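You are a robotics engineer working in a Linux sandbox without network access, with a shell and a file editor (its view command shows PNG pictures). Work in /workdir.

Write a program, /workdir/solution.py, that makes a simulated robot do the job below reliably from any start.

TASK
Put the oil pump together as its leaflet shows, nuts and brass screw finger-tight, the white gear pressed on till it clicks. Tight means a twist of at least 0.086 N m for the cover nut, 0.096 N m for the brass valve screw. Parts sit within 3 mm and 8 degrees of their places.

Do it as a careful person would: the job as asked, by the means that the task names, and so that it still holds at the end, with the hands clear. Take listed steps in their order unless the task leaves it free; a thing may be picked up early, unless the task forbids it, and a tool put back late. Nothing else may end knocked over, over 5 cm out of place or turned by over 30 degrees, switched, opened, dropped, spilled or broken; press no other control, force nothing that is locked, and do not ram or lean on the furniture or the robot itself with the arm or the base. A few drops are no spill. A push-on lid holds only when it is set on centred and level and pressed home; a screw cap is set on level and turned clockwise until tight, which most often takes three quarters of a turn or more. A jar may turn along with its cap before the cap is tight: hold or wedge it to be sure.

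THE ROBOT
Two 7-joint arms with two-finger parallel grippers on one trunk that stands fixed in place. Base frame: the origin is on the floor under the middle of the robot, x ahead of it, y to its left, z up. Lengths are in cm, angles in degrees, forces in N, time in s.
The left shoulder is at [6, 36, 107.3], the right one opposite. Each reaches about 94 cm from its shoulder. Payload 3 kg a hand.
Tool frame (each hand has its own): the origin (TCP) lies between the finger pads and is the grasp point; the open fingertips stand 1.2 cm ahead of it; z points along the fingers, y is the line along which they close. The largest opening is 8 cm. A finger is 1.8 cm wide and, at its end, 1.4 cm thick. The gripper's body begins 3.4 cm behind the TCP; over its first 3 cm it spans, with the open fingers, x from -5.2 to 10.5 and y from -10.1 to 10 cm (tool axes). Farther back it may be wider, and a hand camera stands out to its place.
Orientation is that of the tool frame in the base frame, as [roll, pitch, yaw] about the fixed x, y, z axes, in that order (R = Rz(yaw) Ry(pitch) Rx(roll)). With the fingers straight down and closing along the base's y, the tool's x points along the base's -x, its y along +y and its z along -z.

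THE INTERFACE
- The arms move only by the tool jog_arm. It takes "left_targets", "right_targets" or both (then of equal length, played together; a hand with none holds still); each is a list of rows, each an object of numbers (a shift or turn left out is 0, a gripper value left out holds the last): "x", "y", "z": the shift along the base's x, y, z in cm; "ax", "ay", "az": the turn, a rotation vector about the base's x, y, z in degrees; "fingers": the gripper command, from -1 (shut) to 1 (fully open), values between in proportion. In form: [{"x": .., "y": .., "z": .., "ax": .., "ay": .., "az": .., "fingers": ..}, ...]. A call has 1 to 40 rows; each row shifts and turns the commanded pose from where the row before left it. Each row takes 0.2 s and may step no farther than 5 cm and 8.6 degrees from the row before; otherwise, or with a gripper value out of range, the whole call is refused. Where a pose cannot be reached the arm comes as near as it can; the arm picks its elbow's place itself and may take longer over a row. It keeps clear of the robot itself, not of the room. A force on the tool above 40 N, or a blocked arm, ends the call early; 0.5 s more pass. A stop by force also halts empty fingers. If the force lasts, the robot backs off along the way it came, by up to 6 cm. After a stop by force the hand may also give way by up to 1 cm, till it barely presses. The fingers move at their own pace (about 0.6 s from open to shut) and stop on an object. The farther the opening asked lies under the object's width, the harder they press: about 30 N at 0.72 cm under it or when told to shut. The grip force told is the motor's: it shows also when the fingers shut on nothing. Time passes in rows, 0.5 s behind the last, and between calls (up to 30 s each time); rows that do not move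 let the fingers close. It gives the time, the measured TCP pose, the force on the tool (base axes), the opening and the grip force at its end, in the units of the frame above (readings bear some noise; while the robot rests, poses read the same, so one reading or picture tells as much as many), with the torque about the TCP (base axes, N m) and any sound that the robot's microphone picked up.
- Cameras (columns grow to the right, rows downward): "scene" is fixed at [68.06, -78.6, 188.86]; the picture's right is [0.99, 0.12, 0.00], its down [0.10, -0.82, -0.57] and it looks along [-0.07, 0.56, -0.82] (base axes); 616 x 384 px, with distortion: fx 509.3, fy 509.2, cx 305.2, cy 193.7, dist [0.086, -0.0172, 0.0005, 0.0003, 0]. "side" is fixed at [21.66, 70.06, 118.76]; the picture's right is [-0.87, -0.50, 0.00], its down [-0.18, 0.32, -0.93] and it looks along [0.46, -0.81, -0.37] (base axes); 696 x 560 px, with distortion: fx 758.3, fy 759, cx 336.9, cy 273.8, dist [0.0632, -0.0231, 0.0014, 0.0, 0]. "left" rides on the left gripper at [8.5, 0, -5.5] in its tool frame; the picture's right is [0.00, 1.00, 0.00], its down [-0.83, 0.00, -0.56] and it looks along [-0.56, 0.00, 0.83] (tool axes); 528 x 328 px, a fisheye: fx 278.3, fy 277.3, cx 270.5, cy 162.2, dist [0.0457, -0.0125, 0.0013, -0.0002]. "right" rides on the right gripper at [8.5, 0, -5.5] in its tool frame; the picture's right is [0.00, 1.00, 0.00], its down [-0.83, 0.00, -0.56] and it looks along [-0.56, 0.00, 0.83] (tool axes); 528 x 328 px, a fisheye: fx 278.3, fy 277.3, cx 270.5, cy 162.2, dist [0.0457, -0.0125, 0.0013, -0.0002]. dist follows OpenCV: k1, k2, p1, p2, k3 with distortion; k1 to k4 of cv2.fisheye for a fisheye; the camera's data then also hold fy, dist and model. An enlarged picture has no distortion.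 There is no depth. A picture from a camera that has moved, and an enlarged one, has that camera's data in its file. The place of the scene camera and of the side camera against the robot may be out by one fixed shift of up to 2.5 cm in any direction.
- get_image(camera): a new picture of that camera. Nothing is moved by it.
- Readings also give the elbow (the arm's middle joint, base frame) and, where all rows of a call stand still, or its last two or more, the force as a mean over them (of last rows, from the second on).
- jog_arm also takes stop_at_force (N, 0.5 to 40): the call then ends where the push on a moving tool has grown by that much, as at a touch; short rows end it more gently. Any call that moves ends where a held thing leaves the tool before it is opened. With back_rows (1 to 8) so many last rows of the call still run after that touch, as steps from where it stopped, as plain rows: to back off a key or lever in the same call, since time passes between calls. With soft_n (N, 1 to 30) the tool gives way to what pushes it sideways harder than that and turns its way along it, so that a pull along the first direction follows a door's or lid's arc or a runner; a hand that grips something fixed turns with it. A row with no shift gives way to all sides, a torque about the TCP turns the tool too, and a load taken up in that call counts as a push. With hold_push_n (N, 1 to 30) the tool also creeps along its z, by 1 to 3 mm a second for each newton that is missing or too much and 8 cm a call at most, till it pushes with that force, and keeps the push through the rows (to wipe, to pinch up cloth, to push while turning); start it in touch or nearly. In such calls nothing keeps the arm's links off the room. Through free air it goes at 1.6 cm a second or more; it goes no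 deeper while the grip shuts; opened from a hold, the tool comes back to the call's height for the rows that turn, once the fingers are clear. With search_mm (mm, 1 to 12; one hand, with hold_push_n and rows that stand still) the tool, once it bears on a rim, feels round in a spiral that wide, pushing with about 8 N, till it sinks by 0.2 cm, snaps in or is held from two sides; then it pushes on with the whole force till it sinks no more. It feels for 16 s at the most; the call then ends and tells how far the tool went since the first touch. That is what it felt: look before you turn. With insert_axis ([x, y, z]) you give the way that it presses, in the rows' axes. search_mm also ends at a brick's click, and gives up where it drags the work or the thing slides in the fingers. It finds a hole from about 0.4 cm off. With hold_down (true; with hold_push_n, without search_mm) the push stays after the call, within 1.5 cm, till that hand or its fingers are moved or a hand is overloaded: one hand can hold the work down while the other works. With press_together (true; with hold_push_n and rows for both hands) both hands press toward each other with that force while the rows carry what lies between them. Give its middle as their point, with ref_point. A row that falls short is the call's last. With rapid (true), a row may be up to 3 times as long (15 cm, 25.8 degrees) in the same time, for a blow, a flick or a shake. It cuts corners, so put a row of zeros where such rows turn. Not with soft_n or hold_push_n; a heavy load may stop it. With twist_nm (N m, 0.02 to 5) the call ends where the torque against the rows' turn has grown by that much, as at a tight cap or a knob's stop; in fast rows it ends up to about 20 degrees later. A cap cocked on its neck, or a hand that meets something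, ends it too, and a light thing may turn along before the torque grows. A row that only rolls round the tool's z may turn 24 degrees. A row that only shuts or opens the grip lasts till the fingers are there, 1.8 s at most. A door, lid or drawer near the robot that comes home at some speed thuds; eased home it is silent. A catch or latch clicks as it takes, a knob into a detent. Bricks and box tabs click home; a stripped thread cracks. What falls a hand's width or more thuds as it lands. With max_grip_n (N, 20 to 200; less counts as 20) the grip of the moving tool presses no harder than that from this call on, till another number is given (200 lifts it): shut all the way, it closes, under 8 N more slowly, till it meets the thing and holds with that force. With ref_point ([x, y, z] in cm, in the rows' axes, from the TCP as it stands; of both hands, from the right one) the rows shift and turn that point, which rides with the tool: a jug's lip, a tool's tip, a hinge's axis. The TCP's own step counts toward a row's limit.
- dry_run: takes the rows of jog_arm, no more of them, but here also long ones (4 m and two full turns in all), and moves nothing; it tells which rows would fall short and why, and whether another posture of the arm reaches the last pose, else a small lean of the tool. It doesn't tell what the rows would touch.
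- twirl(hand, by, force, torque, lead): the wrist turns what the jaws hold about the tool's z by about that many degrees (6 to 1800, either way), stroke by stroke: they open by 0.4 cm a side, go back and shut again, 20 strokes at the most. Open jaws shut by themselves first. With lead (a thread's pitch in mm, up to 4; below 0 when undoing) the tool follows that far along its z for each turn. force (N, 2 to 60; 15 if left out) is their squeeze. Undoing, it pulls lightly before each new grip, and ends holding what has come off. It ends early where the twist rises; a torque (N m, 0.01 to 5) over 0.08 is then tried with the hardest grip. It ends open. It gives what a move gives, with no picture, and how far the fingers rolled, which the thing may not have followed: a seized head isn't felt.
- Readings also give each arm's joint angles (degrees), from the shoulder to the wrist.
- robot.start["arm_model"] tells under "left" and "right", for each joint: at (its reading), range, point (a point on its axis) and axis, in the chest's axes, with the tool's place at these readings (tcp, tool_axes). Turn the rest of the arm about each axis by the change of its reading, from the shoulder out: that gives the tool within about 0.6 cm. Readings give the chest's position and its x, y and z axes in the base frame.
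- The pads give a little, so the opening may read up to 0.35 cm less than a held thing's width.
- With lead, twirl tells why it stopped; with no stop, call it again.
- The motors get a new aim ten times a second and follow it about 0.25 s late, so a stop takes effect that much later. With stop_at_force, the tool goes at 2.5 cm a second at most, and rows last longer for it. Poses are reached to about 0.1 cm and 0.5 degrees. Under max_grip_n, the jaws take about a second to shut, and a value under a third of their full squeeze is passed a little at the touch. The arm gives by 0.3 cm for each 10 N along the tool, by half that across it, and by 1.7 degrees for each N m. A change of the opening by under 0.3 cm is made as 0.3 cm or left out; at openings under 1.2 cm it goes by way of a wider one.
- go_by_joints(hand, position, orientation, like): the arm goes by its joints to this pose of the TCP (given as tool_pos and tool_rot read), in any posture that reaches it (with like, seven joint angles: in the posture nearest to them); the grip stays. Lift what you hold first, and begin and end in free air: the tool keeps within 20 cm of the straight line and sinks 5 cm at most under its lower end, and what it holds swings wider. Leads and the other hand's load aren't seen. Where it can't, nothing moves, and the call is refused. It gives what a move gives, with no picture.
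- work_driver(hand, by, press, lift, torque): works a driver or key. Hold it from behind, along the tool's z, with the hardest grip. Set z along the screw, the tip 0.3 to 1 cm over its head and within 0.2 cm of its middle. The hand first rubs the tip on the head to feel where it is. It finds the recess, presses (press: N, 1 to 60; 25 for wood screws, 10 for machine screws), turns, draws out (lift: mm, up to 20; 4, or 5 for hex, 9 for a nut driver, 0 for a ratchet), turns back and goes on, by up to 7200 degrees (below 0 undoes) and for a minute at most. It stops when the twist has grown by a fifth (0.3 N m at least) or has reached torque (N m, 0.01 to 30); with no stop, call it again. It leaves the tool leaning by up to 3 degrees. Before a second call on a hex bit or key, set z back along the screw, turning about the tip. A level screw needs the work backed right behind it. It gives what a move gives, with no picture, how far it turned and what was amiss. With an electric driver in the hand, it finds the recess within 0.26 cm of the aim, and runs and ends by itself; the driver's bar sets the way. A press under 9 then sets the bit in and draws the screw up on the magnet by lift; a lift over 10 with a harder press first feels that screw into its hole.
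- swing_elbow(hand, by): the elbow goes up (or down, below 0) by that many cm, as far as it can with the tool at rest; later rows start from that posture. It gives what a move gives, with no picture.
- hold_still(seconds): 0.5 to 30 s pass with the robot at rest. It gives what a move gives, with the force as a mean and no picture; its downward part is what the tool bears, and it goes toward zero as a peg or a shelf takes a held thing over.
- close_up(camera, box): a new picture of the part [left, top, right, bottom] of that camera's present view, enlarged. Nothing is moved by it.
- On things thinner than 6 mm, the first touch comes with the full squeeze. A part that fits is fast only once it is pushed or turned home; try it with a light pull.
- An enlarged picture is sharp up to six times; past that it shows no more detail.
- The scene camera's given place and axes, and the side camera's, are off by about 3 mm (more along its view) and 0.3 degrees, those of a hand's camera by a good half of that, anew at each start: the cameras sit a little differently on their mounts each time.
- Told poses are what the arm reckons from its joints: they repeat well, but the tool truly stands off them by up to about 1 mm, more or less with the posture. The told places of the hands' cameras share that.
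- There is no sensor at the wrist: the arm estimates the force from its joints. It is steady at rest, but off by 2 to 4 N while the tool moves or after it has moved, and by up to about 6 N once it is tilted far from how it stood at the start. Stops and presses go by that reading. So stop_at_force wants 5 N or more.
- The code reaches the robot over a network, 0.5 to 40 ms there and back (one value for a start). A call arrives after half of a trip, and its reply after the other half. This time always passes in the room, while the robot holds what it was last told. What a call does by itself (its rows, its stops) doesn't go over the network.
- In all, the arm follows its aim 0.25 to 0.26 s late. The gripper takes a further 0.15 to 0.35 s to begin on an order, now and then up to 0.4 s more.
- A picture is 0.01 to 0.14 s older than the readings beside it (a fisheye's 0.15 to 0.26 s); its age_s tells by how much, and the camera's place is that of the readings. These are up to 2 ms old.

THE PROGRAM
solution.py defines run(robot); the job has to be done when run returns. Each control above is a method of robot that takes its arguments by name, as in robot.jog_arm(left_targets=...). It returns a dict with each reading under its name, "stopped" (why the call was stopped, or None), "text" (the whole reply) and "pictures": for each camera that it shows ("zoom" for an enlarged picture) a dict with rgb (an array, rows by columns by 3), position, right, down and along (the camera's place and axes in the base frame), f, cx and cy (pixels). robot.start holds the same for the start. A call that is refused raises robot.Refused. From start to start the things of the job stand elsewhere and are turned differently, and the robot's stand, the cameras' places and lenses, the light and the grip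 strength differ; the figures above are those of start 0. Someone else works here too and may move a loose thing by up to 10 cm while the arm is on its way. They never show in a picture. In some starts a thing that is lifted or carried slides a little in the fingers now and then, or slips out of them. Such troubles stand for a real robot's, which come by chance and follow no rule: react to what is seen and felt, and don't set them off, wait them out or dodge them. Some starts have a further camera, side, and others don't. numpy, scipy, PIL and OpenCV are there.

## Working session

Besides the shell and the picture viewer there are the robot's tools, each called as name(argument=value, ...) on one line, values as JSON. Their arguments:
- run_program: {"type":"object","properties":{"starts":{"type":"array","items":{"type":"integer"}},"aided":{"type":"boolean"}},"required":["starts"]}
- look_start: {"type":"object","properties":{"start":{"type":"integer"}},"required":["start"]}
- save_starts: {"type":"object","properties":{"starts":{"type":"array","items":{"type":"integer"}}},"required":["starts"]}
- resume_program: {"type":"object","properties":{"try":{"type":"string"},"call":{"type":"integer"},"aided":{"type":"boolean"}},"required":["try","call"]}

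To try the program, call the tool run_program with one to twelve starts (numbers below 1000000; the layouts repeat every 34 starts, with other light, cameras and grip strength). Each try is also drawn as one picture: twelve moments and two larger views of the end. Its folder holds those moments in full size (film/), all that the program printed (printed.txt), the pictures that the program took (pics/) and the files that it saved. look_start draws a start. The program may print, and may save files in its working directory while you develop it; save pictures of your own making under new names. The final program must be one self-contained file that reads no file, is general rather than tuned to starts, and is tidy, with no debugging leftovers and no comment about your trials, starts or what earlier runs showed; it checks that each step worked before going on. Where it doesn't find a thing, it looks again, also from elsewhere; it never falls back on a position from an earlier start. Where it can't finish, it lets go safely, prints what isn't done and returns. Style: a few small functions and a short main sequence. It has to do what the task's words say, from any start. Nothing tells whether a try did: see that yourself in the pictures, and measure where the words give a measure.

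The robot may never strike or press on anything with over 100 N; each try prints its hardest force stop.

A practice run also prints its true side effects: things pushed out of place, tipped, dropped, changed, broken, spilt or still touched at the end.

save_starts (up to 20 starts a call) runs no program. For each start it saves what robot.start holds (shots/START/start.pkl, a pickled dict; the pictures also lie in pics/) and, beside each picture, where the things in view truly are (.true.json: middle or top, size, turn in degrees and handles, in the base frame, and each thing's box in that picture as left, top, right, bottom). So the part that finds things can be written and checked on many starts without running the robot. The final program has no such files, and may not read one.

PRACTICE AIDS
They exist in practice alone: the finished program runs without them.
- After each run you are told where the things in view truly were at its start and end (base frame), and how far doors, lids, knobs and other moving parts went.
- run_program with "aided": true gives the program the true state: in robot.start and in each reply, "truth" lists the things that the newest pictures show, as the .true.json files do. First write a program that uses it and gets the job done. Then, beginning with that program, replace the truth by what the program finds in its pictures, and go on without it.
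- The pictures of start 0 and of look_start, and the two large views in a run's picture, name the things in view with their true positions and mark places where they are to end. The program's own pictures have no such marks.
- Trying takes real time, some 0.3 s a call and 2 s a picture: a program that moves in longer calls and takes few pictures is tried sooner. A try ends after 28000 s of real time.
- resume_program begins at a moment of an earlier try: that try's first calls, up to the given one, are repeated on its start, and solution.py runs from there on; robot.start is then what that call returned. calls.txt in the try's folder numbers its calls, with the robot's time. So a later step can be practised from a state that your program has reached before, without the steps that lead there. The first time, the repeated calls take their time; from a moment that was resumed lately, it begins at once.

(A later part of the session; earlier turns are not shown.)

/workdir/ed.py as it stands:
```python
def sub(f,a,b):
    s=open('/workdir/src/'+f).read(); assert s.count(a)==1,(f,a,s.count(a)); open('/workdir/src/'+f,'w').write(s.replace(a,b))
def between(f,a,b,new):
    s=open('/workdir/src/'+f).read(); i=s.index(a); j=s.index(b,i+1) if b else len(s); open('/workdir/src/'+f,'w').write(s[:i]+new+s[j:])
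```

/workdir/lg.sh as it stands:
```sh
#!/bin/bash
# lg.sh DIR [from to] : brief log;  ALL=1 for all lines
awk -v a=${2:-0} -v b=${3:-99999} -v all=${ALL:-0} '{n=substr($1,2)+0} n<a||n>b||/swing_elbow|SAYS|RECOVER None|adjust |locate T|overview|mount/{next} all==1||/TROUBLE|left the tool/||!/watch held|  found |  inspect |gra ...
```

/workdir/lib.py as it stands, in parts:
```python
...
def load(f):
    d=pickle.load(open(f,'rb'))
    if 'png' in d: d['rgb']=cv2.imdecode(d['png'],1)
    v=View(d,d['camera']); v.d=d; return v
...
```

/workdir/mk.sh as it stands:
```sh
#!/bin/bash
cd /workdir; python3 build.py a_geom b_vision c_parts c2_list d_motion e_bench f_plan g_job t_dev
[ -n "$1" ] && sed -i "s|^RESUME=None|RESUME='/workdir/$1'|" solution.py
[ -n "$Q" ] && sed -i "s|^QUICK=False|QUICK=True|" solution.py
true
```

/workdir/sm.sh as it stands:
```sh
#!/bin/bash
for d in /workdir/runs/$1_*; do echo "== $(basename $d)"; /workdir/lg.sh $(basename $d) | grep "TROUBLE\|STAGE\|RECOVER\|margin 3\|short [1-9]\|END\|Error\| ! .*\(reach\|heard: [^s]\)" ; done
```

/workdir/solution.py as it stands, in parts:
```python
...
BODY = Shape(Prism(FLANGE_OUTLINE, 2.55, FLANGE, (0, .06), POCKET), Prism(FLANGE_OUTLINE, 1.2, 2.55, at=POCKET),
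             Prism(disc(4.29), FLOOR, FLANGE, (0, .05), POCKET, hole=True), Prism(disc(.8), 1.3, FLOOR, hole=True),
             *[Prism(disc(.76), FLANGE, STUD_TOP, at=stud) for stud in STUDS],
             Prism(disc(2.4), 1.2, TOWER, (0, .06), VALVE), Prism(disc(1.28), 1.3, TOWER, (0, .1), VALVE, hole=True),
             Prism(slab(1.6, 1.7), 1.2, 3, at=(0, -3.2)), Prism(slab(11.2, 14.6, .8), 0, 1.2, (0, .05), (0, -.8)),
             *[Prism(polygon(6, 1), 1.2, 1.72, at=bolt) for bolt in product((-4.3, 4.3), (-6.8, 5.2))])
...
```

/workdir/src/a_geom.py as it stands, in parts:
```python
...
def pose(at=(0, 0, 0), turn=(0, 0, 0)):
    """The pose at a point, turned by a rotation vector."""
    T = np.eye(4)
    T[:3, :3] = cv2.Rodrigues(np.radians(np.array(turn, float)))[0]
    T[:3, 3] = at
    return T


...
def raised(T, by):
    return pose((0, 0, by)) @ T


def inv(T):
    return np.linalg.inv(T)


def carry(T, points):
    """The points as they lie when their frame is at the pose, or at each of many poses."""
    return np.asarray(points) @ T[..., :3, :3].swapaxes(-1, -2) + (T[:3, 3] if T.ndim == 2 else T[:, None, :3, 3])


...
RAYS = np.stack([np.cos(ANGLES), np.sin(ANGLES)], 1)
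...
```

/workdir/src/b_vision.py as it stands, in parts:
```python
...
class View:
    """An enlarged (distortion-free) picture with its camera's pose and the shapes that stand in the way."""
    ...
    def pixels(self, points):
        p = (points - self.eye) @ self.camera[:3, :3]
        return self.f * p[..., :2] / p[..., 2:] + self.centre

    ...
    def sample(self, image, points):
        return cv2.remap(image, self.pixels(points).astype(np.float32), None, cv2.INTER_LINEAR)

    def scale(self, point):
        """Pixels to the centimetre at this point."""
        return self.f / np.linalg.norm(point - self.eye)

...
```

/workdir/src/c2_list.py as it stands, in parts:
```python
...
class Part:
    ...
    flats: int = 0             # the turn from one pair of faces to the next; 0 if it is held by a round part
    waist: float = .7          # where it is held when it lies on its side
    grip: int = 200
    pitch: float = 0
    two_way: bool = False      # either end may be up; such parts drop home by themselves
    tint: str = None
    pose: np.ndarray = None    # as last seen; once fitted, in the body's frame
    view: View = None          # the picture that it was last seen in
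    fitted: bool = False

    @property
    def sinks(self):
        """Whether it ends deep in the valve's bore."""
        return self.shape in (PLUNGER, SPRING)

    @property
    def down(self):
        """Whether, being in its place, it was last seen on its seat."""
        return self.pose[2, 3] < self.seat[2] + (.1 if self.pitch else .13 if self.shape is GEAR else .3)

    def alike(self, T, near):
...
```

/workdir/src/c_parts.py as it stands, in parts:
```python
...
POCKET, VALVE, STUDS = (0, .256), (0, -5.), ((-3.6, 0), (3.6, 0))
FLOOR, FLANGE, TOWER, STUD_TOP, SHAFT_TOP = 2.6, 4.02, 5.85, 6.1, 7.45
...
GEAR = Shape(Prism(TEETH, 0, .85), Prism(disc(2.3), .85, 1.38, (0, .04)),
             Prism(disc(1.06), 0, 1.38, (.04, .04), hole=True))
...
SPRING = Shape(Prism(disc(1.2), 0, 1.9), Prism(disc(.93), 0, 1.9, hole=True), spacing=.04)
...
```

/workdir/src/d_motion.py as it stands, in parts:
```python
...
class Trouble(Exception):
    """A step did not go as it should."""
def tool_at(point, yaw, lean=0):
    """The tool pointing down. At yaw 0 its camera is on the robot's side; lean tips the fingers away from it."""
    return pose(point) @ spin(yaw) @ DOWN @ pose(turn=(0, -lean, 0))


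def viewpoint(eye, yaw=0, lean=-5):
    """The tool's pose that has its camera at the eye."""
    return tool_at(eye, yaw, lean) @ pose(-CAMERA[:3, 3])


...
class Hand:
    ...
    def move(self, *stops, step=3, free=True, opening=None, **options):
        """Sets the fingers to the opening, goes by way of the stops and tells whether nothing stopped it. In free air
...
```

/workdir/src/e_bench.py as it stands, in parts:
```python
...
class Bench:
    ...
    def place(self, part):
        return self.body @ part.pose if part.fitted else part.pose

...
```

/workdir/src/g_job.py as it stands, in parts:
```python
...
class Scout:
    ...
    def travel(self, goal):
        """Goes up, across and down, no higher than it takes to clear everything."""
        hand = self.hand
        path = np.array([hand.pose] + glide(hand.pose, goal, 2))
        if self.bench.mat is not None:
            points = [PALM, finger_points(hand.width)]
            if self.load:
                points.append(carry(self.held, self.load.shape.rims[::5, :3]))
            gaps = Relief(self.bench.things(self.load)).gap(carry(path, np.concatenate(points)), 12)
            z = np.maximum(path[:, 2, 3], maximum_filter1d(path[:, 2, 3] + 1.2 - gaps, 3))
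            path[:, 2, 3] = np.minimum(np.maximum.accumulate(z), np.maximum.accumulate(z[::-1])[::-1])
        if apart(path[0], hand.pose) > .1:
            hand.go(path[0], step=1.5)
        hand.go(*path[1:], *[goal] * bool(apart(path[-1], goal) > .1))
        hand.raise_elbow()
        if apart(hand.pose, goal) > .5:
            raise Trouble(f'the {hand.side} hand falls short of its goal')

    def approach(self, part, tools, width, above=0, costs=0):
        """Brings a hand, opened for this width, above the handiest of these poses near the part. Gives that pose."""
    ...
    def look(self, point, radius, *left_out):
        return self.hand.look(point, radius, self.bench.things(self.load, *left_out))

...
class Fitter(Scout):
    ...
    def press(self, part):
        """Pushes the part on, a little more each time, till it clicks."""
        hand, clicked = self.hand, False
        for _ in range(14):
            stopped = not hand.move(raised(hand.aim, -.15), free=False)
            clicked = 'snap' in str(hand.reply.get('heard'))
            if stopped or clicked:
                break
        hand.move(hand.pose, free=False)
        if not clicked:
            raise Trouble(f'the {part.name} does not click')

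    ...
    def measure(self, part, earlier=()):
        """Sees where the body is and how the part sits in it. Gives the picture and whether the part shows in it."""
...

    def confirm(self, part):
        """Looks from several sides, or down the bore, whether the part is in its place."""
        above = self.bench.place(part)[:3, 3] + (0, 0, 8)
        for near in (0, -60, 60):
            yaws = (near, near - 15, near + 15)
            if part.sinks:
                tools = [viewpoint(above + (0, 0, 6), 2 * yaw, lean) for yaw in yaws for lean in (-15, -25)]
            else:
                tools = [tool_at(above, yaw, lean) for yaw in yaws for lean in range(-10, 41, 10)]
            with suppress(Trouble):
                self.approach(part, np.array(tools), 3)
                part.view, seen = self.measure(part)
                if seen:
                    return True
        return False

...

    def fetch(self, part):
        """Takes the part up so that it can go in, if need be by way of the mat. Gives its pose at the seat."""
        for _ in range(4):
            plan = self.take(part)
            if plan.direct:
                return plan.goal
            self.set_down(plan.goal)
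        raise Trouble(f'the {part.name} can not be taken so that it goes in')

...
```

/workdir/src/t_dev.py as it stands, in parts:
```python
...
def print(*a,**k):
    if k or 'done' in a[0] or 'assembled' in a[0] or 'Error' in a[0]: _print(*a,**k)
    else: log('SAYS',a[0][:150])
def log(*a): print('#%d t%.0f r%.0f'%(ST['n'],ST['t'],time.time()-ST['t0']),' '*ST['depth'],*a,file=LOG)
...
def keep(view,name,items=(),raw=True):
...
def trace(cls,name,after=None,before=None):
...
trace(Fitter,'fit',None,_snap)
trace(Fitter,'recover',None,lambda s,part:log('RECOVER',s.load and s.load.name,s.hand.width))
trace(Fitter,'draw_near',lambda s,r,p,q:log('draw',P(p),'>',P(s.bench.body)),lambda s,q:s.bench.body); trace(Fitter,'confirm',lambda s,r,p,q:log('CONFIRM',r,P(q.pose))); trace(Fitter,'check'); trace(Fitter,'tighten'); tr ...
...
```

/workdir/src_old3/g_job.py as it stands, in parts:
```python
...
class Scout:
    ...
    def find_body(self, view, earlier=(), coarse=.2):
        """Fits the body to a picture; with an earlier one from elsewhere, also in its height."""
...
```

View /workdir/v/a.png

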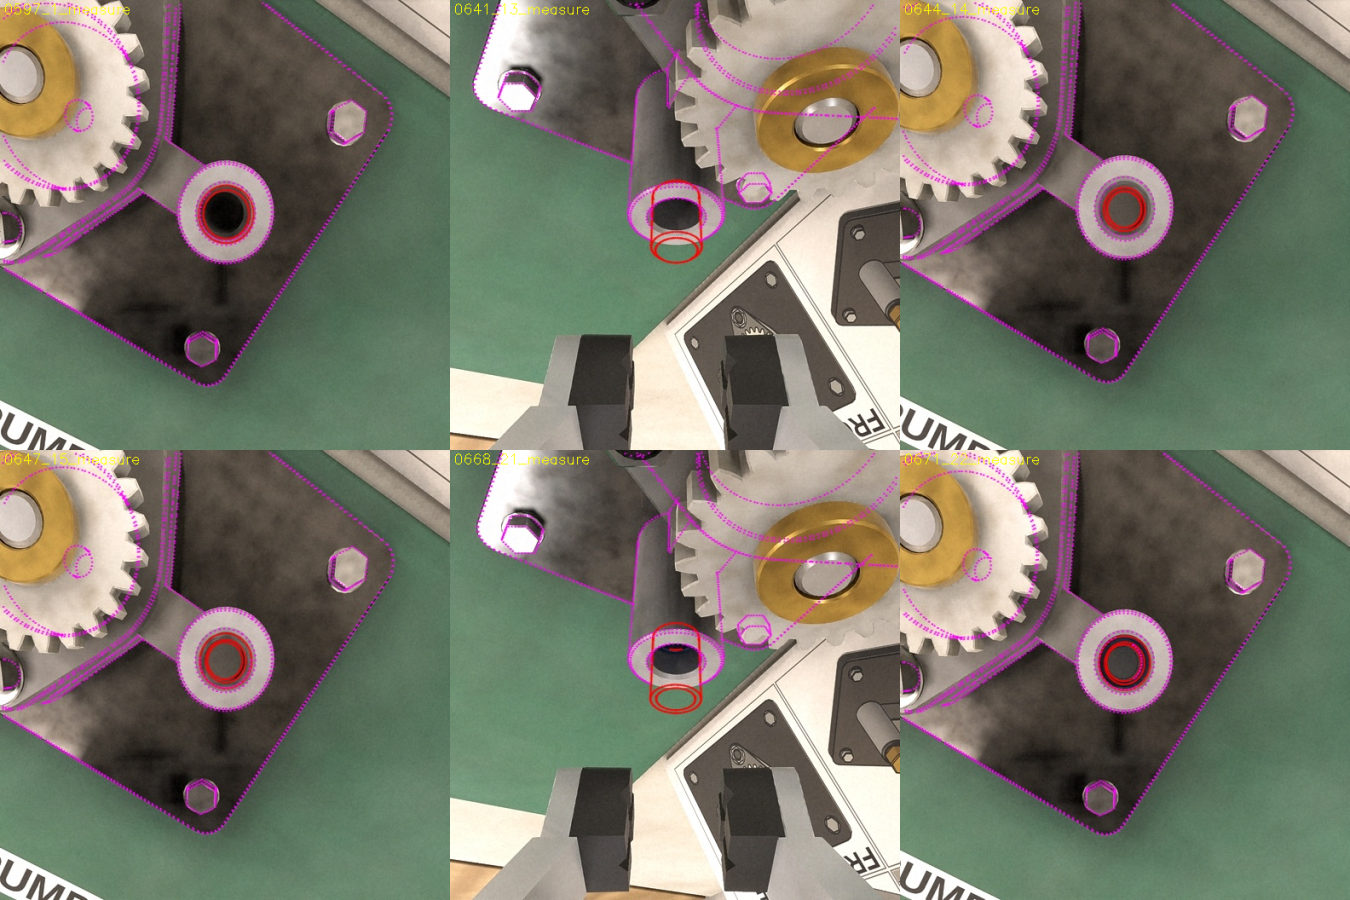

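```bash
cd /workdir && cat > e38.py <<'E'
import pickle,cv2,numpy as np,glob
exec(''.join(open(f'src/{p}.py').read() for p in 'a_geom b_vision c_parts c2_list d_motion e_bench f_plan g_job'.split()))
ims=[]
for n in ('0597','0644','0671'):
    d=pickle.load(open(glob.glob(f'runs/030_start36/{n}_*.pkl')[0],'rb'))
    rgb=cv2.imdecode(d['png'],1); v=View(dict(rgb=rgb,f=d['f'],cx=d['cx'],cy=d['cy']),d['camera'])
    body=d['poses'][1]
    c=v.pixels(carry(body,(0,-5,5.85))).astype(int)
    ims.append(cv2.resize(rgb[c[1]-70:c[1]+70,c[0]-70:c[0]+70,::-1],(420,420),interpolation=cv2.INTER_CUBIC))
    print(n,carry(inv(body),v.eye).round(2),v.scale(carry(body,(0,-5,5.85))))
    for r in (.1,.2,.3,.4,.45,.5,.55,.6,.9):
        p=carry(body,np.c_[RAYS*r+VALVE,np.full(360,5.1 if r<.7 else 5.85)])
        print('  ',r,np.median(v.sample(v.rgb,p[None])[0],0))
cv2.imwrite('v/a.png',np.hstack(ims))
E
python3 e38.py
```

```text
0597 [ 1.000e-02 -4.840e+00  1.937e+01] 44.70001434170958
   0.1 [7. 5. 4.]
   0.2 [8. 6. 5.]
   0.3 [8. 7. 6.]
   0.4 [14. 11.  9.]
   0.45 [19.5 17.  14. ]
   0.5 [42.  37.  33.5]
   0.55 [63. 57. 53.]
   0.6 [69. 63. 59.]
   0.9 [187. 175. 169.]
0644 [ 0.   -4.99 19.21] 44.77627138346409
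   0.1 [85. 77. 70.]
   0.2 [85. 76. 69.]
   0.3 [84. 76. 68.]
   0.4 [86. 78. 70.]
   0.45 [75.  67.5 61. ]
   0.5 [69. 63. 58.]
   0.55 [89. 81. 77.]
   0.6 [90. 82. 78.]
   0.9 [190. 177. 171.]
0671 [-1.000e-02 -4.810e+00  1.927e+01] 44.780273073896446
   0.1 [65. 61. 59.]
   0.2 [66. 62. 59.]
   0.3 [65.5 61.  58. ]
   0.4 [63. 61. 61.]
   0.45 [39. 42. 52.]
   0.5 [34. 39. 51.]
   0.55 [34. 39. 50.]
   0.6 [26. 30. 42.]
   0.9 [197. 184. 177.]
```

View /workdir/v/a.png

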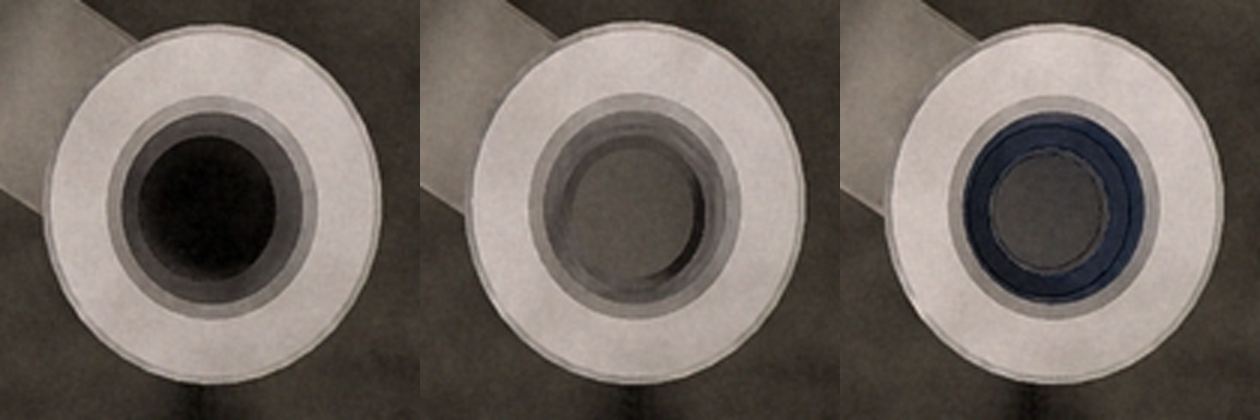

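```bash
cd /workdir && cp -r src src_old5 && python3 - <<'E'
from ed import *
sub('c_parts.py' if 'fitted: bool = False' in open('src/c_parts.py').read() else 'c2_list.py','''    fitted: bool = False
''','''    fitted: bool = False
    clicked: bool = False
''')
sub('c2_list.py','''        """Whether, being in its place, it was last seen on its seat."""
        return self.pose[2, 3] < self.seat[2] + (.1 if self.pitch else .13 if self.shape is GEAR else .3)
''','''        """Whether, being in its place, it was last seen on its seat; the gear has to have been heard."""
        return self.clicked if self.shape is GEAR else self.pose[2, 3] < self.seat[2] + (.1 if self.pitch else .3)
''')
sub('g_job.py','''        hand, clicked = self.hand, False
        for _ in range(14):
            stopped = not hand.move(raised(hand.aim, -.15), free=False)
            clicked = 'snap' in str(hand.reply.get('heard'))
            if stopped or clicked:
                break
        hand.move(hand.pose, free=False)
        if not clicked:
''','''        hand = self.hand
        for _ in range(14):
            stopped = not hand.move(raised(hand.aim, -.15), free=False)
            part.clicked = 'snap' in str(hand.reply.get('heard'))
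            if stopped or part.clicked:
                break
        hand.move(hand.pose, free=False)
        if not part.clicked:
''')
between('g_job.py','    def confirm(self, part):','    def fetch(self, part):','''    def peer(self, part):
        """Looks down the valve's bore. Tells whether the plunger covers its black floor, or the blue spring is in it."""
        bench = self.bench
        eye = carry(bench.body, (*VALVE, 19))
        self.approach(part, np.array([viewpoint(eye, *way) for way in product(range(-150, 151, 15), (-15, -25))]), 3)
        view = self.look(carry(bench.body, (*VALVE, TOWER)), 5)
        bench.find_body([view], part)
        rings = np.array([np.c_[radius * RAYS + VALVE, np.full(360, z)] for radius, z in ((.2, 3.2), (.53, 5.1), (.95, TOWER))])
        floor, wall, top = np.median(view.sample(view.rgb, carry(bench.body, rings)), 1) + 1
        return wall[2] / top[2] > 1.25 * wall[0] / top[0] if part.shape is SPRING else floor.sum() > .12 * top.sum()

    def confirm(self, part):
        """Looks, if need be from several sides, whether the part is in its place."""
        if part.sinks:
            return self.peer(part)
        above = self.bench.place(part)[:3, 3] + (0, 0, 8)
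        for yaw in (0, -60, 60):
            with suppress(Trouble):
                ways = product((yaw, yaw - 15, yaw + 15), range(-10, 41, 10))
                self.approach(part, np.array([tool_at(above, *way) for way in ways]), 3)
                part.view, seen = self.measure(part)
                if seen:
                    return True
        return False

    def check(self, part):
        """Sees that the part is down on its seat. The plunger and the spring must have sunk out of sight from aside."""
        seen = self.measure(part)[1]
        if part.sinks and not seen:
            part.pose = pose(part.seat)
        if not ((seen or self.confirm(part)) and part.down):
            raise Trouble(f'the {part.name} is not down on its seat')
        part.pose[2, 3] = part.seat[2]

''')
E
cat ed.py; grep -n "def recover" -A12 src/g_job.py
```

```text
def sub(f,a,b):
    s=open('/workdir/src/'+f).read(); assert s.count(a)==1,(f,a,s.count(a)); open('/workdir/src/'+f,'w').write(s.replace(a,b))
def between(f,a,b,new):
    s=open('/workdir/src/'+f).read(); i=s.index(a); j=s.index(b,i+1) if b else len(s); open('/workdir/src/'+f,'w').write(s[:i]+new+s[j:])
428:    def recover(self, part):
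429-        """Gets ready for a try, trusting nothing that was seen before."""
430-        if self.tries:
431-            self.release()
432-        self.overview()
433-        if not (part.fitted and self.confirm(part)):
434-            part.fitted = False
435-            self.survey()
436-        elif not part.down and not part.pitch:
437-            part.pose, part.fitted = self.bench.place(part), False    # it has to come off again
438-
439-    def complete(self, part):
440-        """Does a step of the leaflet, with new tries after any trouble; tells whether it is done."""
```

```bash
cd /workdir && python3 - <<'E'
from ed import *
sub('c2_list.py','''        return self.clicked if self.shape is GEAR else self.pose[2, 3] < self.seat[2] + (.1 if self.pitch else .3)
''','''        if self.shape is GEAR:
            return self.clicked
        return self.sinks or self.pose[2, 3] < self.seat[2] + (.1 if self.pitch else .3)
''')
sub('g_job.py','''        """Sees that the part is down on its seat. The plunger and the spring must have sunk out of sight from aside."""
        seen = self.measure(part)[1]
        if part.sinks and not seen:
            part.pose = pose(part.seat)
''','''        """Sees that the part is down on its seat."""
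        seen = not part.sinks and self.measure(part)[1]
''')
sub('t_dev.py','''trace(Fitter,'recover',''','''def _peer(s,r,p,part):
    v=ST['last']; rings=np.array([np.c_[radius * RAYS + VALVE, np.full(360, z)] for radius, z in ((.2, 3.2), (.53, 5.1), (.95, TOWER))])
    f,w,t=np.median(v.sample(v.rgb,carry(s.bench.body,rings)),1)+1
    log('PEER',part.name,r,'floor %.2f blue %.2f'%(f.sum()/t.sum(),w[2]/t[2]/(w[0]/t[0])),f,w,t,carry(inv(s.bench.body),v.eye).round(1)); keep(v,'peer',[(BODY,s.bench.body)])
trace(Fitter,'peer',_peer)
trace(Fitter,'recover',''')
E
./mk.sh && grep -c . solution.py && grep -n "^RESUME\|^QUICK" solution.py
```

```text
1282
1396:RESUME=None
1485:QUICK=False
```

run_program(starts=[58,65,49,100,101,102,103,104])

```text
start 58: the program ran to its end; ended at 3396 s after 1920 calls; force stops 1, the hardest at 40 N; side effects: none; picture: runs/031_start58/film.png
truly, at the start (base frame, cm): outer rotor middle [60.8, 11.1, 75.9], turned -114.0 degrees; inner rotor middle [56.0, -3.7, 75.9], turned 166.0 degrees; pump shaft middle [67.0, 21.5, 78.3], turned -90.0 degrees; pump cover middle [62.7, -18.1, 76.0], turned -105.0 degrees; relief plunger middle [72.6, 27.1, 74.6], turned 163.0 degrees; blue relief spring middle [56.5, 16.8, 76.1], turned -67.0 degrees; cover nut middle [68.5, -27.8, 75.7], turned 103.0 degrees; cover nut middle [50.8, -16.5, 74.5], turned 6.0 degrees; white drive gear middle [55.9, -38.5, 75.3], turned -175.0 degrees; brass valve screw middle [69.8, 8.5, 76.1], turned 13.0 degrees; oil pump body middle [65.7, -5.0, 78.2], turned -90.0 degrees; oil pump leaflet middle [83.1, -5.0, 87.3], turned -90.0 degrees
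truly, at the end (base frame, cm): outer rotor middle [65.5, -4.0, 78.5], turned -162.0 degrees; inner rotor middle [65.6, -4.3, 78.5], turned 90.0 degrees; pump shaft middle [65.6, -4.2, 79.5], turned -94.0 degrees; pump cover middle [65.6, -4.2, 80.0], turned -90.0 degrees; relief plunger middle [72.6, 27.1, 74.6], turned 163.0 degrees; blue relief spring middle [56.5, 16.8, 76.1], turned -67.0 degrees; cover nut middle [63.9, -11.2, 76.9], turned 122.0 degrees; cover nut middle [62.0, -4.2, 80.6], turned 4.0 degrees; white drive gear middle [55.9, -38.5, 75.3], turned -175.0 degrees; brass valve screw middle [69.8, 8.5, 76.1], turned 13.0 degrees; bucket tappet middle [44.5, -62.5, 75.1], turned -90.0 degrees; bucket tappet middle [38.7, -62.5, 75.1], turned -90.0 degrees; red exhaust camshaft middle [51.8, -66.5, 77.4], turned -90.0 degrees; blue inlet camshaft middle [60.2, -66.5, 77.4], turned -90.0 degrees; camshaft rest middle [56.0, -67.3, 75.5], turned -90.0 degrees
Not done: cover nut, drive gear, relief plunger, relief spring, valve screw

start 65: the program ran to its end; ended at 1457 s after 837 calls; force stops 0; side effects: none; picture: runs/031_start65/film.png
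truly, at the start (base frame, cm): outer rotor middle [64.1, 28.3, 74.7], turned 51.0 degrees; inner rotor middle [61.7, -13.3, 75.9], turned -83.0 degrees; pump shaft middle [72.0, 21.5, 78.3], turned -90.0 degrees; pump cover middle [69.7, -24.1, 76.0], turned -2.0 degrees; relief plunger middle [56.7, 4.0, 74.9], turned -57.0 degrees; blue relief spring middle [70.4, 17.4, 76.1], turned -58.0 degrees; cover nut middle [69.8, -33.3, 75.7], turned 154.0 degrees; cover nut middle [55.5, -1.1, 74.7], turned 110.0 degrees; white drive gear middle [61.4, -24.3, 75.9], turned 109.0 degrees; brass valve screw middle [66.0, 8.7, 76.1], turned -139.0 degrees; oil pump body middle [70.7, -5.0, 78.2], turned -90.0 degrees; oil pump leaflet middle [88.7, -4.2, 87.3], turned -90.0 degrees; blue inlet camshaft middle [65.2, -66.5, 77.4], turned -90.0 degrees; bucket tappet middle [49.5, -62.5, 75.1], turned -90.0 degrees; red exhaust camshaft middle [56.8, -66.5, 77.4], turned -90.0 degrees
truly, at the end (base frame, cm): outer rotor middle [70.6, -4.2, 78.5], turned -90.0 degrees; inner rotor middle [70.6, -4.4, 78.5], turned -180.0 degrees; pump shaft middle [70.6, -4.5, 79.5], turned -90.0 degrees; pump cover middle [70.6, -4.5, 80.0], turned -90.0 degrees; relief plunger middle [70.7, -9.4, 77.5], turned -105.0 degrees; blue relief spring middle [70.7, -9.4, 79.3], turned -100.0 degrees; cover nut middle [67.0, -4.5, 80.6], turned 162.0 degrees; cover nut middle [74.2, -4.4, 80.6], turned 47.0 degrees; white drive gear middle [70.6, -4.5, 81.9], turned 95.0 degrees; brass valve screw middle [70.6, -9.5, 81.4], turned -170.0 degrees; bucket tappet middle [43.7, -62.5, 75.1], turned -90.0 degrees; bucket tappet middle [49.5, -62.5, 75.1], turned -90.0 degrees; red exhaust camshaft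 middle [56.8, -66.5, 77.4], turned -90.0 degrees; blue inlet camshaft middle [65.2, -66.5, 77.4], turned -90.0 degrees; camshaft rest middle [61.0, -67.3, 75.5], turned -90.0 degrees
The oil pump is assembled.

start 49: the program ran to its end; ended at 1295 s after 690 calls; force stops 0; side effects: none; picture: runs/031_start49/film.png
truly, at the start (base frame, cm): outer rotor middle [75.0, 24.4, 75.9], turned -55.0 degrees; inner rotor middle [83.4, 25.0, 75.9], turned 39.0 degrees; pump shaft middle [82.0, 31.5, 78.3], turned -90.0 degrees; pump cover middle [69.0, 4.0, 76.0], turned -9.0 degrees; relief plunger middle [75.8, 18.1, 76.1], turned 38.0 degrees; blue relief spring middle [78.3, -7.6, 76.1], turned 11.0 degrees; cover nut middle [69.5, -5.8, 75.7], turned -1.0 degrees; cover nut middle [82.7, -11.6, 75.7], turned -115.0 degrees; white drive gear middle [75.6, -14.1, 75.9], turned -167.0 degrees; brass valve screw middle [86.6, 37.7, 74.9], turned 104.0 degrees; oil pump body middle [80.7, 5.0, 78.2], turned -90.0 degrees; oil pump leaflet middle [98.1, 5.0, 87.3], turned -90.0 degrees; bucket tappet middle [59.5, -52.5, 75.1], turned -90.0 degrees
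truly, at the end (base frame, cm): outer rotor middle [78.5, 6.6, 78.5], turned -99.0 degrees; inner rotor middle [78.5, 6.3, 78.5], turned -9.0 degrees; pump shaft middle [78.5, 6.3, 79.5], turned -100.0 degrees; pump cover middle [78.5, 6.4, 80.0], turned -98.0 degrees; relief plunger middle [77.7, 1.4, 77.5], turned -31.0 degrees; blue relief spring middle [77.7, 1.4, 79.3], turned 77.0 degrees; cover nut middle [82.0, 5.8, 80.6], turned -9.0 degrees; cover nut middle [74.9, 6.9, 80.6], turned -105.0 degrees; white drive gear middle [78.5, 6.3, 81.9], turned -166.0 degrees; brass valve screw middle [77.7, 1.4, 81.4], turned 111.0 degrees; bucket tappet middle [53.7, -52.5, 75.1], turned -90.0 degrees; bucket tappet middle [59.5, -52.5, 75.1], turned -90.0 degrees; red exhaust camshaft middle [66.8, -56.5, 77.4], turned -90.0 degrees; camshaft rest middle [71.0, -57.3, 75.5], turned -90.0 degrees; blue inlet camshaft middle [75.2, -56.5, 77.4], turned -90.0 degrees
The oil pump is assembled.

start 100: the program ran to its end; ended at 1296 s after 659 calls; force stops 0; side effects: none; picture: runs/031_start100/film.png
truly, at the start (base frame, cm): outer rotor middle [82.4, -8.0, 75.9], turned -121.0 degrees; inner rotor middle [66.5, 5.8, 75.3], turned 99.0 degrees; pump shaft middle [82.0, 31.5, 78.3], turned -90.0 degrees; pump cover middle [68.9, -22.4, 76.0], turned 158.0 degrees; relief plunger middle [65.8, 27.6, 74.9], turned -36.0 degrees; blue relief spring middle [75.9, 30.9, 76.1], turned -41.0 degrees; cover nut middle [76.3, -9.8, 75.7], turned -47.0 degrees; cover nut middle [71.3, -2.8, 75.7], turned -164.0 degrees; white drive gear middle [79.9, -22.2, 75.9], turned 72.0 degrees; brass valve screw middle [70.9, 37.6, 74.9], turned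 132.0 degrees
truly, at the end (base frame, cm): outer rotor middle [78.4, 6.9, 78.5], turned -99.0 degrees; inner rotor middle [78.4, 6.7, 78.5], turned -9.0 degrees; pump shaft middle [78.3, 6.7, 79.5], turned -98.0 degrees; pump cover middle [78.3, 6.7, 80.0], turned 81.0 degrees; relief plunger middle [77.7, 1.7, 77.5], turned -105.0 degrees; blue relief spring middle [77.6, 1.7, 79.3], turned -100.0 degrees; cover nut middle [81.9, 6.1, 80.6], turned -91.0 degrees; cover nut middle [74.8, 7.2, 80.6], turned 157.0 degrees; white drive gear middle [78.3, 6.7, 81.9], turned 82.0 degrees; brass valve screw middle [77.6, 1.7, 81.4], turned -128.0 degrees; bucket tappet middle [53.7, -52.5, 75.1], turned -90.0 degrees; bucket tappet middle [59.5, -52.5, 75.1], turned -90.0 degrees; red exhaust camshaft middle [66.8, -56.5, 77.4], turned -90.0 degrees; camshaft rest middle [71.0, -57.3, 75.5], turned -90.0 degrees; blue inlet camshaft middle [75.2, -56.5, 77.4], turned -90.0 degrees
The oil pump is assembled.

start 101: the program ran to its end; ended at 1204 s after 669 calls; force stops 0; side effects: none; picture: runs/031_start101/film.png
truly, at the start (base frame, cm): outer rotor middle [66.6, 15.8, 75.9], turned -98.0 degrees; inner rotor middle [73.0, 9.3, 75.9], turned 37.0 degrees; pump shaft middle [72.0, 21.5, 78.3], turned -90.0 degrees; pump cover middle [58.9, -18.9, 76.0], turned -7.0 degrees; relief plunger middle [65.7, 29.4, 74.9], turned 69.0 degrees; blue relief spring middle [67.3, 10.1, 76.1], turned -131.0 degrees; cover nut middle [70.1, -41.9, 74.5], turned 164.0 degrees; cover nut middle [74.3, -25.9, 75.7], turned 23.0 degrees; white drive gear middle [68.3, -25.4, 75.9], turned 168.0 degrees; brass valve screw middle [74.0, 29.4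, 74.9], turned 174.0 degrees; oil pump body middle [70.7, -5.0, 78.2], turned -90.0 degrees
truly, at the end (base frame, cm): outer rotor middle [70.7, -4.2, 78.5], turned -91.0 degrees; inner rotor middle [70.7, -4.4, 78.5], turned 88.0 degrees; pump shaft middle [70.7, -4.5, 79.5], turned -92.0 degrees; pump cover middle [70.7, -4.4, 80.0], turned -91.0 degrees; relief plunger middle [70.6, -9.4, 77.5], turned 17.0 degrees; blue relief spring middle [70.6, -9.4, 79.3], turned -83.0 degrees; cover nut middle [74.3, -4.5, 80.6], turned 162.0 degrees; cover nut middle [67.1, -4.3, 80.6], turned -19.0 degrees; white drive gear middle [70.7, -4.5, 81.9], turned 164.0 degrees; brass valve screw middle [70.6, -9.4, 81.4], turned 129.0 degrees; bucket tappet middle [43.7, -62.5, 75.1], turned -90.0 degrees; bucket tappet middle [49.5, -62.5, 75.1], turned -90.0 degrees; red exhaust camshaft middle [56.8, -66.5, 77.4], turned -90.0 degrees; blue inlet camshaft middle [65.2, -66.5, 77.4], turned -90.0 degrees; camshaft rest middle [61.0, -67.3, 75.5], turned -90.0 degrees
The oil pump is assembled.

start 102: the program ran to its end; ended at 1691 s after 945 calls; force stops 0; side effects: none; picture: runs/031_start102/film.png
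truly, at the start (base frame, cm): outer rotor middle [62.7, -18.0, 75.9], turned -109.0 degrees; inner rotor middle [74.9, 28.8, 74.7], turned -81.0 degrees; pump shaft middle [77.0, 21.5, 78.3], turned -90.0 degrees; pump cover middle [74.5, -23.8, 76.0], turned 123.0 degrees; relief plunger middle [76.7, 6.2, 76.1], turned -119.0 degrees; blue relief spring middle [77.8, 14.0, 76.1], turned 37.0 degrees; cover nut middle [66.6, -9.0, 75.7], turned 40.0 degrees; cover nut middle [83.7, -35.7, 74.8], turned 64.0 degrees; white drive gear middle [63.2, -32.1, 75.9], turned -116.0 degrees; brass valve screw middle [65.6, 12.1, 76.1], turned -55.0 degrees; bucket tappet middle [54.5, -62.5, 75.1], turned -90.0 degrees; bucket tappet middle [48.7, -62.5, 75.1], turned -90.0 degrees; red exhaust camshaft middle [61.8, -66.5, 77.4], turned -90.0 degrees; oil pump body middle [75.7, -5.0, 78.2], turned -90.0 degrees; blue inlet camshaft middle [70.2, -66.5, 77.4], turned -90.0 degrees; camshaft rest middle [66.0, -67.3, 75.5], turned -90.0 degrees
truly, at the end (base frame, cm): outer rotor middle [76.0, -4.3, 78.5], turned -91.0 degrees; inner rotor middle [76.0, -4.5, 78.5], turned -1.0 degrees; pump shaft middle [76.0, -4.5, 79.5], turned -91.0 degrees; pump cover middle [76.0, -4.5, 80.0], turned 90.0 degrees; relief plunger middle [75.9, -9.5, 77.5], turned -120.0 degrees; blue relief spring middle [75.9, -9.5, 79.3], turned -16.0 degrees; cover nut middle [72.4, -4.4, 80.6], turned -3.0 degrees; cover nut middle [79.6, -4.6, 80.6], turned -73.0 degrees; white drive gear middle [76.0, -4.5, 81.9], turned -121.0 degrees; brass valve screw middle [75.9, -9.5, 81.4], turned 19.0 degrees; bucket tappet middle [48.7, -62.5, 75.1], turned -90.0 degrees; bucket tappet middle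 [54.5, -62.5, 75.1], turned -90.0 degrees; red exhaust camshaft middle [61.8, -66.5, 77.4], turned -90.0 degrees; blue inlet camshaft middle [70.2, -66.5, 77.4], turned -90.0 degrees; camshaft rest middle [66.0, -67.3, 75.5], turned -90.0 degrees
The oil pump is assembled.

start 103: the program ran to its end; ended at 1162 s after 635 calls; force stops 0; side effects: none; picture: runs/031_start103/film.png
truly, at the start (base frame, cm): outer rotor middle [65.5, -16.4, 75.9], turned -44.0 degrees; inner rotor middle [69.6, 14.5, 75.9], turned -49.0 degrees; pump shaft middle [77.0, 21.5, 78.3], turned -90.0 degrees; pump cover middle [74.9, -21.1, 76.0], turned -88.0 degrees; relief plunger middle [67.2, -0.8, 76.1], turned -55.0 degrees; blue relief spring middle [77.9, 27.1, 74.9], turned -164.0 degrees; cover nut middle [66.4, -29.2, 75.7], turned 39.0 degrees; cover nut middle [72.5, -30.2, 75.7], turned -128.0 degrees; white drive gear middle [68.7, -38.3, 75.3], turned 45.0 degrees; brass valve screw middle [65.0, -6.0, 76.1], turned 30.0 degrees; oil pump body middle [75.7, -5.0, 78.2], turned -90.0 degrees; oil pump leaflet middle [93.2, -3.9, 87.3], turned -92.0 degrees
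truly, at the end (base frame, cm): outer rotor middle [75.5, -3.8, 78.5], turned -19.0 degrees; inner rotor middle [75.5, -4.0, 78.5], turned -91.0 degrees; pump shaft middle [75.5, -4.0, 79.5], turned -91.0 degrees; pump cover middle [75.5, -4.0, 80.0], turned -91.0 degrees; relief plunger middle [75.5, -9.1, 77.5], turned -104.0 degrees; blue relief spring middle [75.4, -9.1, 79.3], turned -117.0 degrees; cover nut middle [71.9, -4.0, 80.6], turned 46.0 degrees; cover nut middle [79.1, -4.1, 80.6], turned -121.0 degrees; white drive gear middle [75.5, -4.0, 81.9], turned 79.0 degrees; brass valve screw middle [75.4, -9.1, 81.4], turned 9.0 degrees; bucket tappet middle [48.7, -62.5, 75.1], turned -90.0 degrees; bucket tappet middle [54.5, -62.5, 75.1], turned -90.0 degrees; red exhaust camshaft middle [61.8, -66.5, 77.4], turned -90.0 degrees; blue inlet camshaft middle [70.2, -66.5, 77.4], turned -90.0 degrees; camshaft rest middle [66.0, -67.3, 75.5], turned -90.0 degrees
The oil pump is assembled.

start 104: the program ran to its end; ended at 1484 s after 843 calls; force stops 0; side effects: none; picture: runs/031_start104/film.png
truly, at the start (base frame, cm): outer rotor middle [75.5, 19.5, 75.9], turned -176.0 degrees; inner rotor middle [69.4, 9.7, 75.9], turned 161.0 degrees; pump shaft middle [82.0, 31.5, 78.3], turned -90.0 degrees; pump cover middle [75.5, -15.0, 76.0], turned -143.0 degrees; relief plunger middle [84.1, 22.2, 76.1], turned -174.0 degrees; blue relief spring middle [68.2, 21.7, 76.1], turned 107.0 degrees; cover nut middle [78.7, -23.9, 75.7], turned -67.0 degrees; cover nut middle [76.3, -33.2, 74.5], turned -123.0 degrees; white drive gear middle [68.9, -3.9, 75.9], turned -107.0 degrees; brass valve screw middle [91.8, 31.6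, 74.9], turned -22.0 degrees; oil pump body middle [80.7, 5.0, 78.2], turned -90.0 degrees
truly, at the end (base frame, cm): outer rotor middle [81.2, 2.3, 78.5], turned -176.0 degrees; inner rotor middle [81.1, 2.1, 78.5], turned 75.0 degrees; pump shaft middle [81.1, 2.1, 79.5], turned -104.0 degrees; pump cover middle [81.1, 2.1, 80.0], turned -105.0 degrees; relief plunger middle [79.8, -2.7, 77.5], turned 123.0 degrees; blue relief spring middle [79.8, -2.8, 79.3], turned 47.0 degrees; cover nut middle [77.6, 3.0, 80.6], turned -74.0 degrees; cover nut middle [84.6, 1.1, 80.6], turned -122.0 degrees; white drive gear middle [81.1, 2.1, 81.9], turned -119.0 degrees; brass valve screw middle [91.8, 31.6, 74.9], turned -22.0 degrees; bucket tappet middle [53.7, -52.5, 75.1], turned -90.0 degrees; bucket tappet middle [59.5, -52.5, 75.1], turned -90.0 degrees; red exhaust camshaft middle [66.8, -56.5, 77.4], turned -90.0 degrees; camshaft rest middle [71.0, -57.3, 75.5], turned -90.0 degrees; blue inlet camshaft middle [75.2, -56.5, 77.4], turned -90.0 degrees
Not done: relief spring, valve screw
```

```bash
cd /workdir; ./sm.sh 031 | cut -c1-200; for d in runs/031_*; do echo $d; grep PEER $d/log.txt | sed -E 's/ +/ /g' | cut -c1-160 | head -4; done
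```

```text
== 031_start100
#659 t1296 END 349 MB cpu 132
== 031_start101
#669 t1204 END 340 MB cpu 114
== 031_start102
#305 t507 plan 49.7 right STAGE t90 w1.7 [ 83.83 -36. 75.91] y151 l12 > [ 72.44 -24.04 77.18] y0 l15 margin 7
#318 t536 plan 22.7 right STAGE t20 w1.7 [ 72.12 -24.12 76.76] y0 l25 > [ 72.54 -21.42 76.62] y-90 l45 margin 7
#321 t542 plan 37.8 right STAGE t90 w1.7 [ 72.38 -23.96 76.82] y1 l7 > [ 72.96 -23.84 76.8 ] y-0 l5 margin 7
#332 t562 plan 22.6 right STAGE t20 w1.7 [ 72.11 -23.85 76.71] y0 l35 > [ 72.53 -24.25 76.68] y-90 l35 margin 7
#335 t566 plan 37.9 right STAGE t90 w1.7 [ 72.56 -24.09 76.8 ] y2 l7 > [ 72.94 -23.84 76.8 ] y0 l5 margin 7
#346 t587 plan 22.6 right STAGE t20 w1.7 [ 72.08 -23.84 76.73] y0 l35 > [ 72.52 -24.25 76.68] y-90 l35 margin 7
#349 t592 plan 37.8 right STAGE t90 w1.7 [ 72.6 -23.86 76.8 ] y-1 l7 > [ 72.91 -23.84 76.8 ] y0 l5 margin 7
#360 t612 TROUBLE in fit the cover nut can not be taken so that it goes in
#440 t708 plan 38.8 right STAGE t90 w1.7 [ 72.55 -23.9 76.79] y0 l8 > [ 72.94 -24.02 76.8 ] y0 l5 margin 7
#452 t732 plan 23.9 right STAGE t20 w1.7 [ 72.2 -23.93 76.82] y-0 l25 > [ 72.52 -24.6 76.62] y-90 l45 margin 7
#455 t737 plan 39.1 right STAGE t90 w1.7 [ 72.42 -23.97 77.05] y-2 l7 > [ 72.96 -24.02 77.05] y0 l5 margin 7
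#467 t758 plan 23.1 right STAGE t20 w1.7 [ 72.11 -24.04 76.91] y-0 l25 > [ 72.51 -24.6 76.62] y-90 l45 margin 7
#470 t763 plan 39.0 right STAGE t90 w1.7 [ 72.51 -24.07 76.82] y-1 l7 > [ 72.99 -24.02 76.8 ] y0 l5 margin 7
#482 t785 plan 23.4 right STAGE t20 w1.7 [ 72.19 -23.99 76.8 ] y-0 l25 > [ 72.57 -21.6 76.62] y-90 l45 margin 7
#485 t789 plan 38.9 right STAGE t90 w1.7 [ 72.55 -23.93 76.8 ] y1 l7 > [ 72.93 -24.02 76.8 ] y-0 l5 margin 7
#497 t811 TROUBLE in fit the cover nut can not be taken so that it goes in
#572 t932 plan 40.0 right STAGE t95 w1.7 [ 72.62 -24.01 76.68] y-0 l12 > [ 72.8 -24.03 76.79] y-0 l5 margin 7
#584 t954 plan 25.1 right STAGE t20 w1.7 [ 72.05 -23.99 76.75] y0 l30 > [ 72.51 -21.61 76.62] y-90 l45 margin 7
#587 t959 plan 39.4 right STAGE t90 w1.7 [ 72.58 -23.97 76.82] y1 l7 > [ 73.06 -24.03 76.8 ] y0 l5 margin 7
#599 t980 plan 23.0 right STAGE t20 w1.7 [ 72.28 -24.12 76.8 ] y-0 l25 > [ 72.64 -24.61 76.62] y-90 l45 margin 7
#602 t985 plan 24.3 right STAGE t20 w1.7 [ 72.03 -23.72 76.77] y0 l27 > [ 72.59 -23.44 76.62] y90 l45 margin 7
#945 t1691 END 379 MB cpu 382
== 031_start103
#635 t1162 END 307 MB cpu 125
== 031_start104
#78 t95 TROUBLE in inspect the outer rotor is not where it was
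#416 t689 TROUBLE in measure the pump body is not where it was
#554 t1036 TROUBLE in watch the drive gear has slipped
#554 t1036 RECOVER drive gear 4.71
#679 t1191 TROUBLE in peer the pump body is not where it was
#690 t1215 TROUBLE in peer the pump body is not where it was
#712 t1272 TROUBLE in grasp the relief spring is not between the fingers
#796 t1374 TROUBLE in peer the pump body is not where it was
#807 t1399 TROUBLE in peer the pump body is not where it was
#818 t1423 TROUBLE in peer the pump body is not where it was
#829 t1448 TROUBLE in peer the pump body is not where it was
#840 t1472 TROUBLE in peer the pump body is not where it was
#843 t1484 END 405 MB cpu 188
== 031_start49
#690 t1295 END 349 MB cpu 122
== 031_start58
#138 t191 TROUBLE in put_in the outer rotor does not go in
#138 t191 RECOVER outer rotor 4.14
#364 t554 TROUBLE in grasp the left hand was stopped: stopped in row 5 (left hand): the held thing left the tool
#364 t554 RECOVER shaft 0.0
#566 t878 TROUBLE in put_in the right hand was stopped: stopped in row 11 (right hand): the held thing left the tool
#566 t878 RECOVER cover nut 0.0
#1049 t1799 TROUBLE in fetch there is no way to take the cover nut
#1224 t2132 TROUBLE in fit the cover nut is not in sight
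#1421 t2509 TROUBLE in fit the cover nut is not in sight
#1585 t2803 TROUBLE in fit the cover nut is not in sight
#1760 t3094 TROUBLE in fit the cover nut is not in sight
#1917 t3387 TROUBLE in fit the cover nut is not in sight
#1920 t3396 END 405 MB cpu 1937
== 031_start65
#353 t595 plan 37.4 left STAGE t90 w1.7 [55.73 -1.03 75.7 ] y3 l6 > [63.82 17.21 76.8 ] y0 l5 margin 7
#368 t631 plan 21.9 left STAGE t20 w1.7 [63.04 17.24 76.77] y0 l25 > [63.85 17.62 76.62] y45 l45 margin 7
#371 t635 plan 22.9 left STAGE t20 w1.7 [62.67 17.25 76.66] y2 l35 > [63.74 17.61 76.62] y45 l45 margin 7
#375 t642 plan 37.4 left STAGE t90 w1.7 [63.81 17.27 76.61] y1 l7 > [63.45 17.2 76.8 ] y-0 l5 margin 7
#388 t666 plan 21.8 left STAGE t20 w1.7 [62.54 17.16 76.77] y-0 l35 > [63.32 17.49 76.68] y45 l35 margin 7
#392 t673 plan 22.5 left STAGE t20 w1.7 [62.42 17.4 76.7 ] y-1 l30 > [63.68 17.61 76.62] y45 l45 margin 7
#558 t1003 TROUBLE in put_in the right hand was stopped: stopped in row 7 (right hand): the held thing left the tool
#558 t1003 RECOVER drive gear 1.82
#837 t1456 END 335 MB cpu 228
runs/031_start100
#511 t988 r1205 PEER relief plunger True floor 0.40 blue 1.01 [79. 78. 77.] [54. 54. 57.] [189. 191. 198.] [-0. -5.4 19.5]
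#534 t1030 r1241 PEER relief spring True floor 0.30 blue 1.62 [53. 54. 57.] [33. 40. 56.] [179. 181. 188.] [ 0.1 -5.2 19.4]
runs/031_start101
#521 t885 r1156 PEER relief plunger True floor 0.38 blue 0.99 [80. 82. 78.] [60.5 63.5 63.5] [201. 210. 214.] [-0.1 -5.2 19.4]
#547 t938 r1197 PEER relief spring True floor 0.26 blue 1.67 [41. 44. 47.] [32. 41. 58.] [164. 172. 178.] [ 0.1 -4.8 18.9]
runs/031_start102
#808 t1396 r1804 PEER relief plunger True floor 0.37 blue 0.95 [60. 56. 47.] [49. 46. 41.] [155. 148. 136.] [-0.2 -5.3 18.8]
#831 t1450 r1843 PEER relief spring True floor 0.29 blue 1.61 [53. 50. 45.] [33.5 38. 47.5] [178.5 170. 157. ] [-0.1 -5.3 18.6]
runs/031_start103
#498 t872 r1126 PEER relief plunger True floor 0.44 blue 0.94 [76. 76. 75.] [49. 50. 49.] [168. 173. 179.] [-0.1 -5. 18.9]
#526 t933 r1177 PEER relief spring True floor 0.33 blue 1.69 [56. 59. 62.] [30.5 39. 55. ] [173. 179. 185.] [ 0.1 -5. 19. ]
runs/031_start104
#702 t1246 r1544 PEER relief plunger True floor 0.42 blue 0.94 [66. 63. 57.] [39. 38. 35.] [149. 146. 143.] [-0.1 -5.3 19.2]
#705 t1249 r1547 PEER relief plunger True floor 0.42 blue 0.92 [62. 60. 54.] [39.5 37. 35. ] [144. 141. 138.] [ 0. -5.2 19.3]
runs/031_start49
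#527 t970 r1249 PEER relief plunger True floor 0.38 blue 0.93 [70. 67. 60.] [55. 53. 49.] [178. 174. 170.] [ 0.3 -4.9 18.7]
#560 t1029 r1305 PEER relief spring True floor 0.33 blue 1.61 [63. 64. 60.] [35. 42. 55.] [190. 191. 186.] [-0. -5.1 18.7]
runs/031_start58
runs/031_start65
#705 t1164 r1520 PEER relief plunger True floor 0.39 blue 0.93 [76. 74. 68.] [54.5 54. 50. ] [186. 188. 184.] [ 0.1 -5. 19. ]
#728 t1211 r1550 PEER relief spring True floor 0.31 blue 1.63 [51. 52. 51.] [32. 39.5 51.5] [168. 170. 166.] [ 0.1 -5. 19.2]
```

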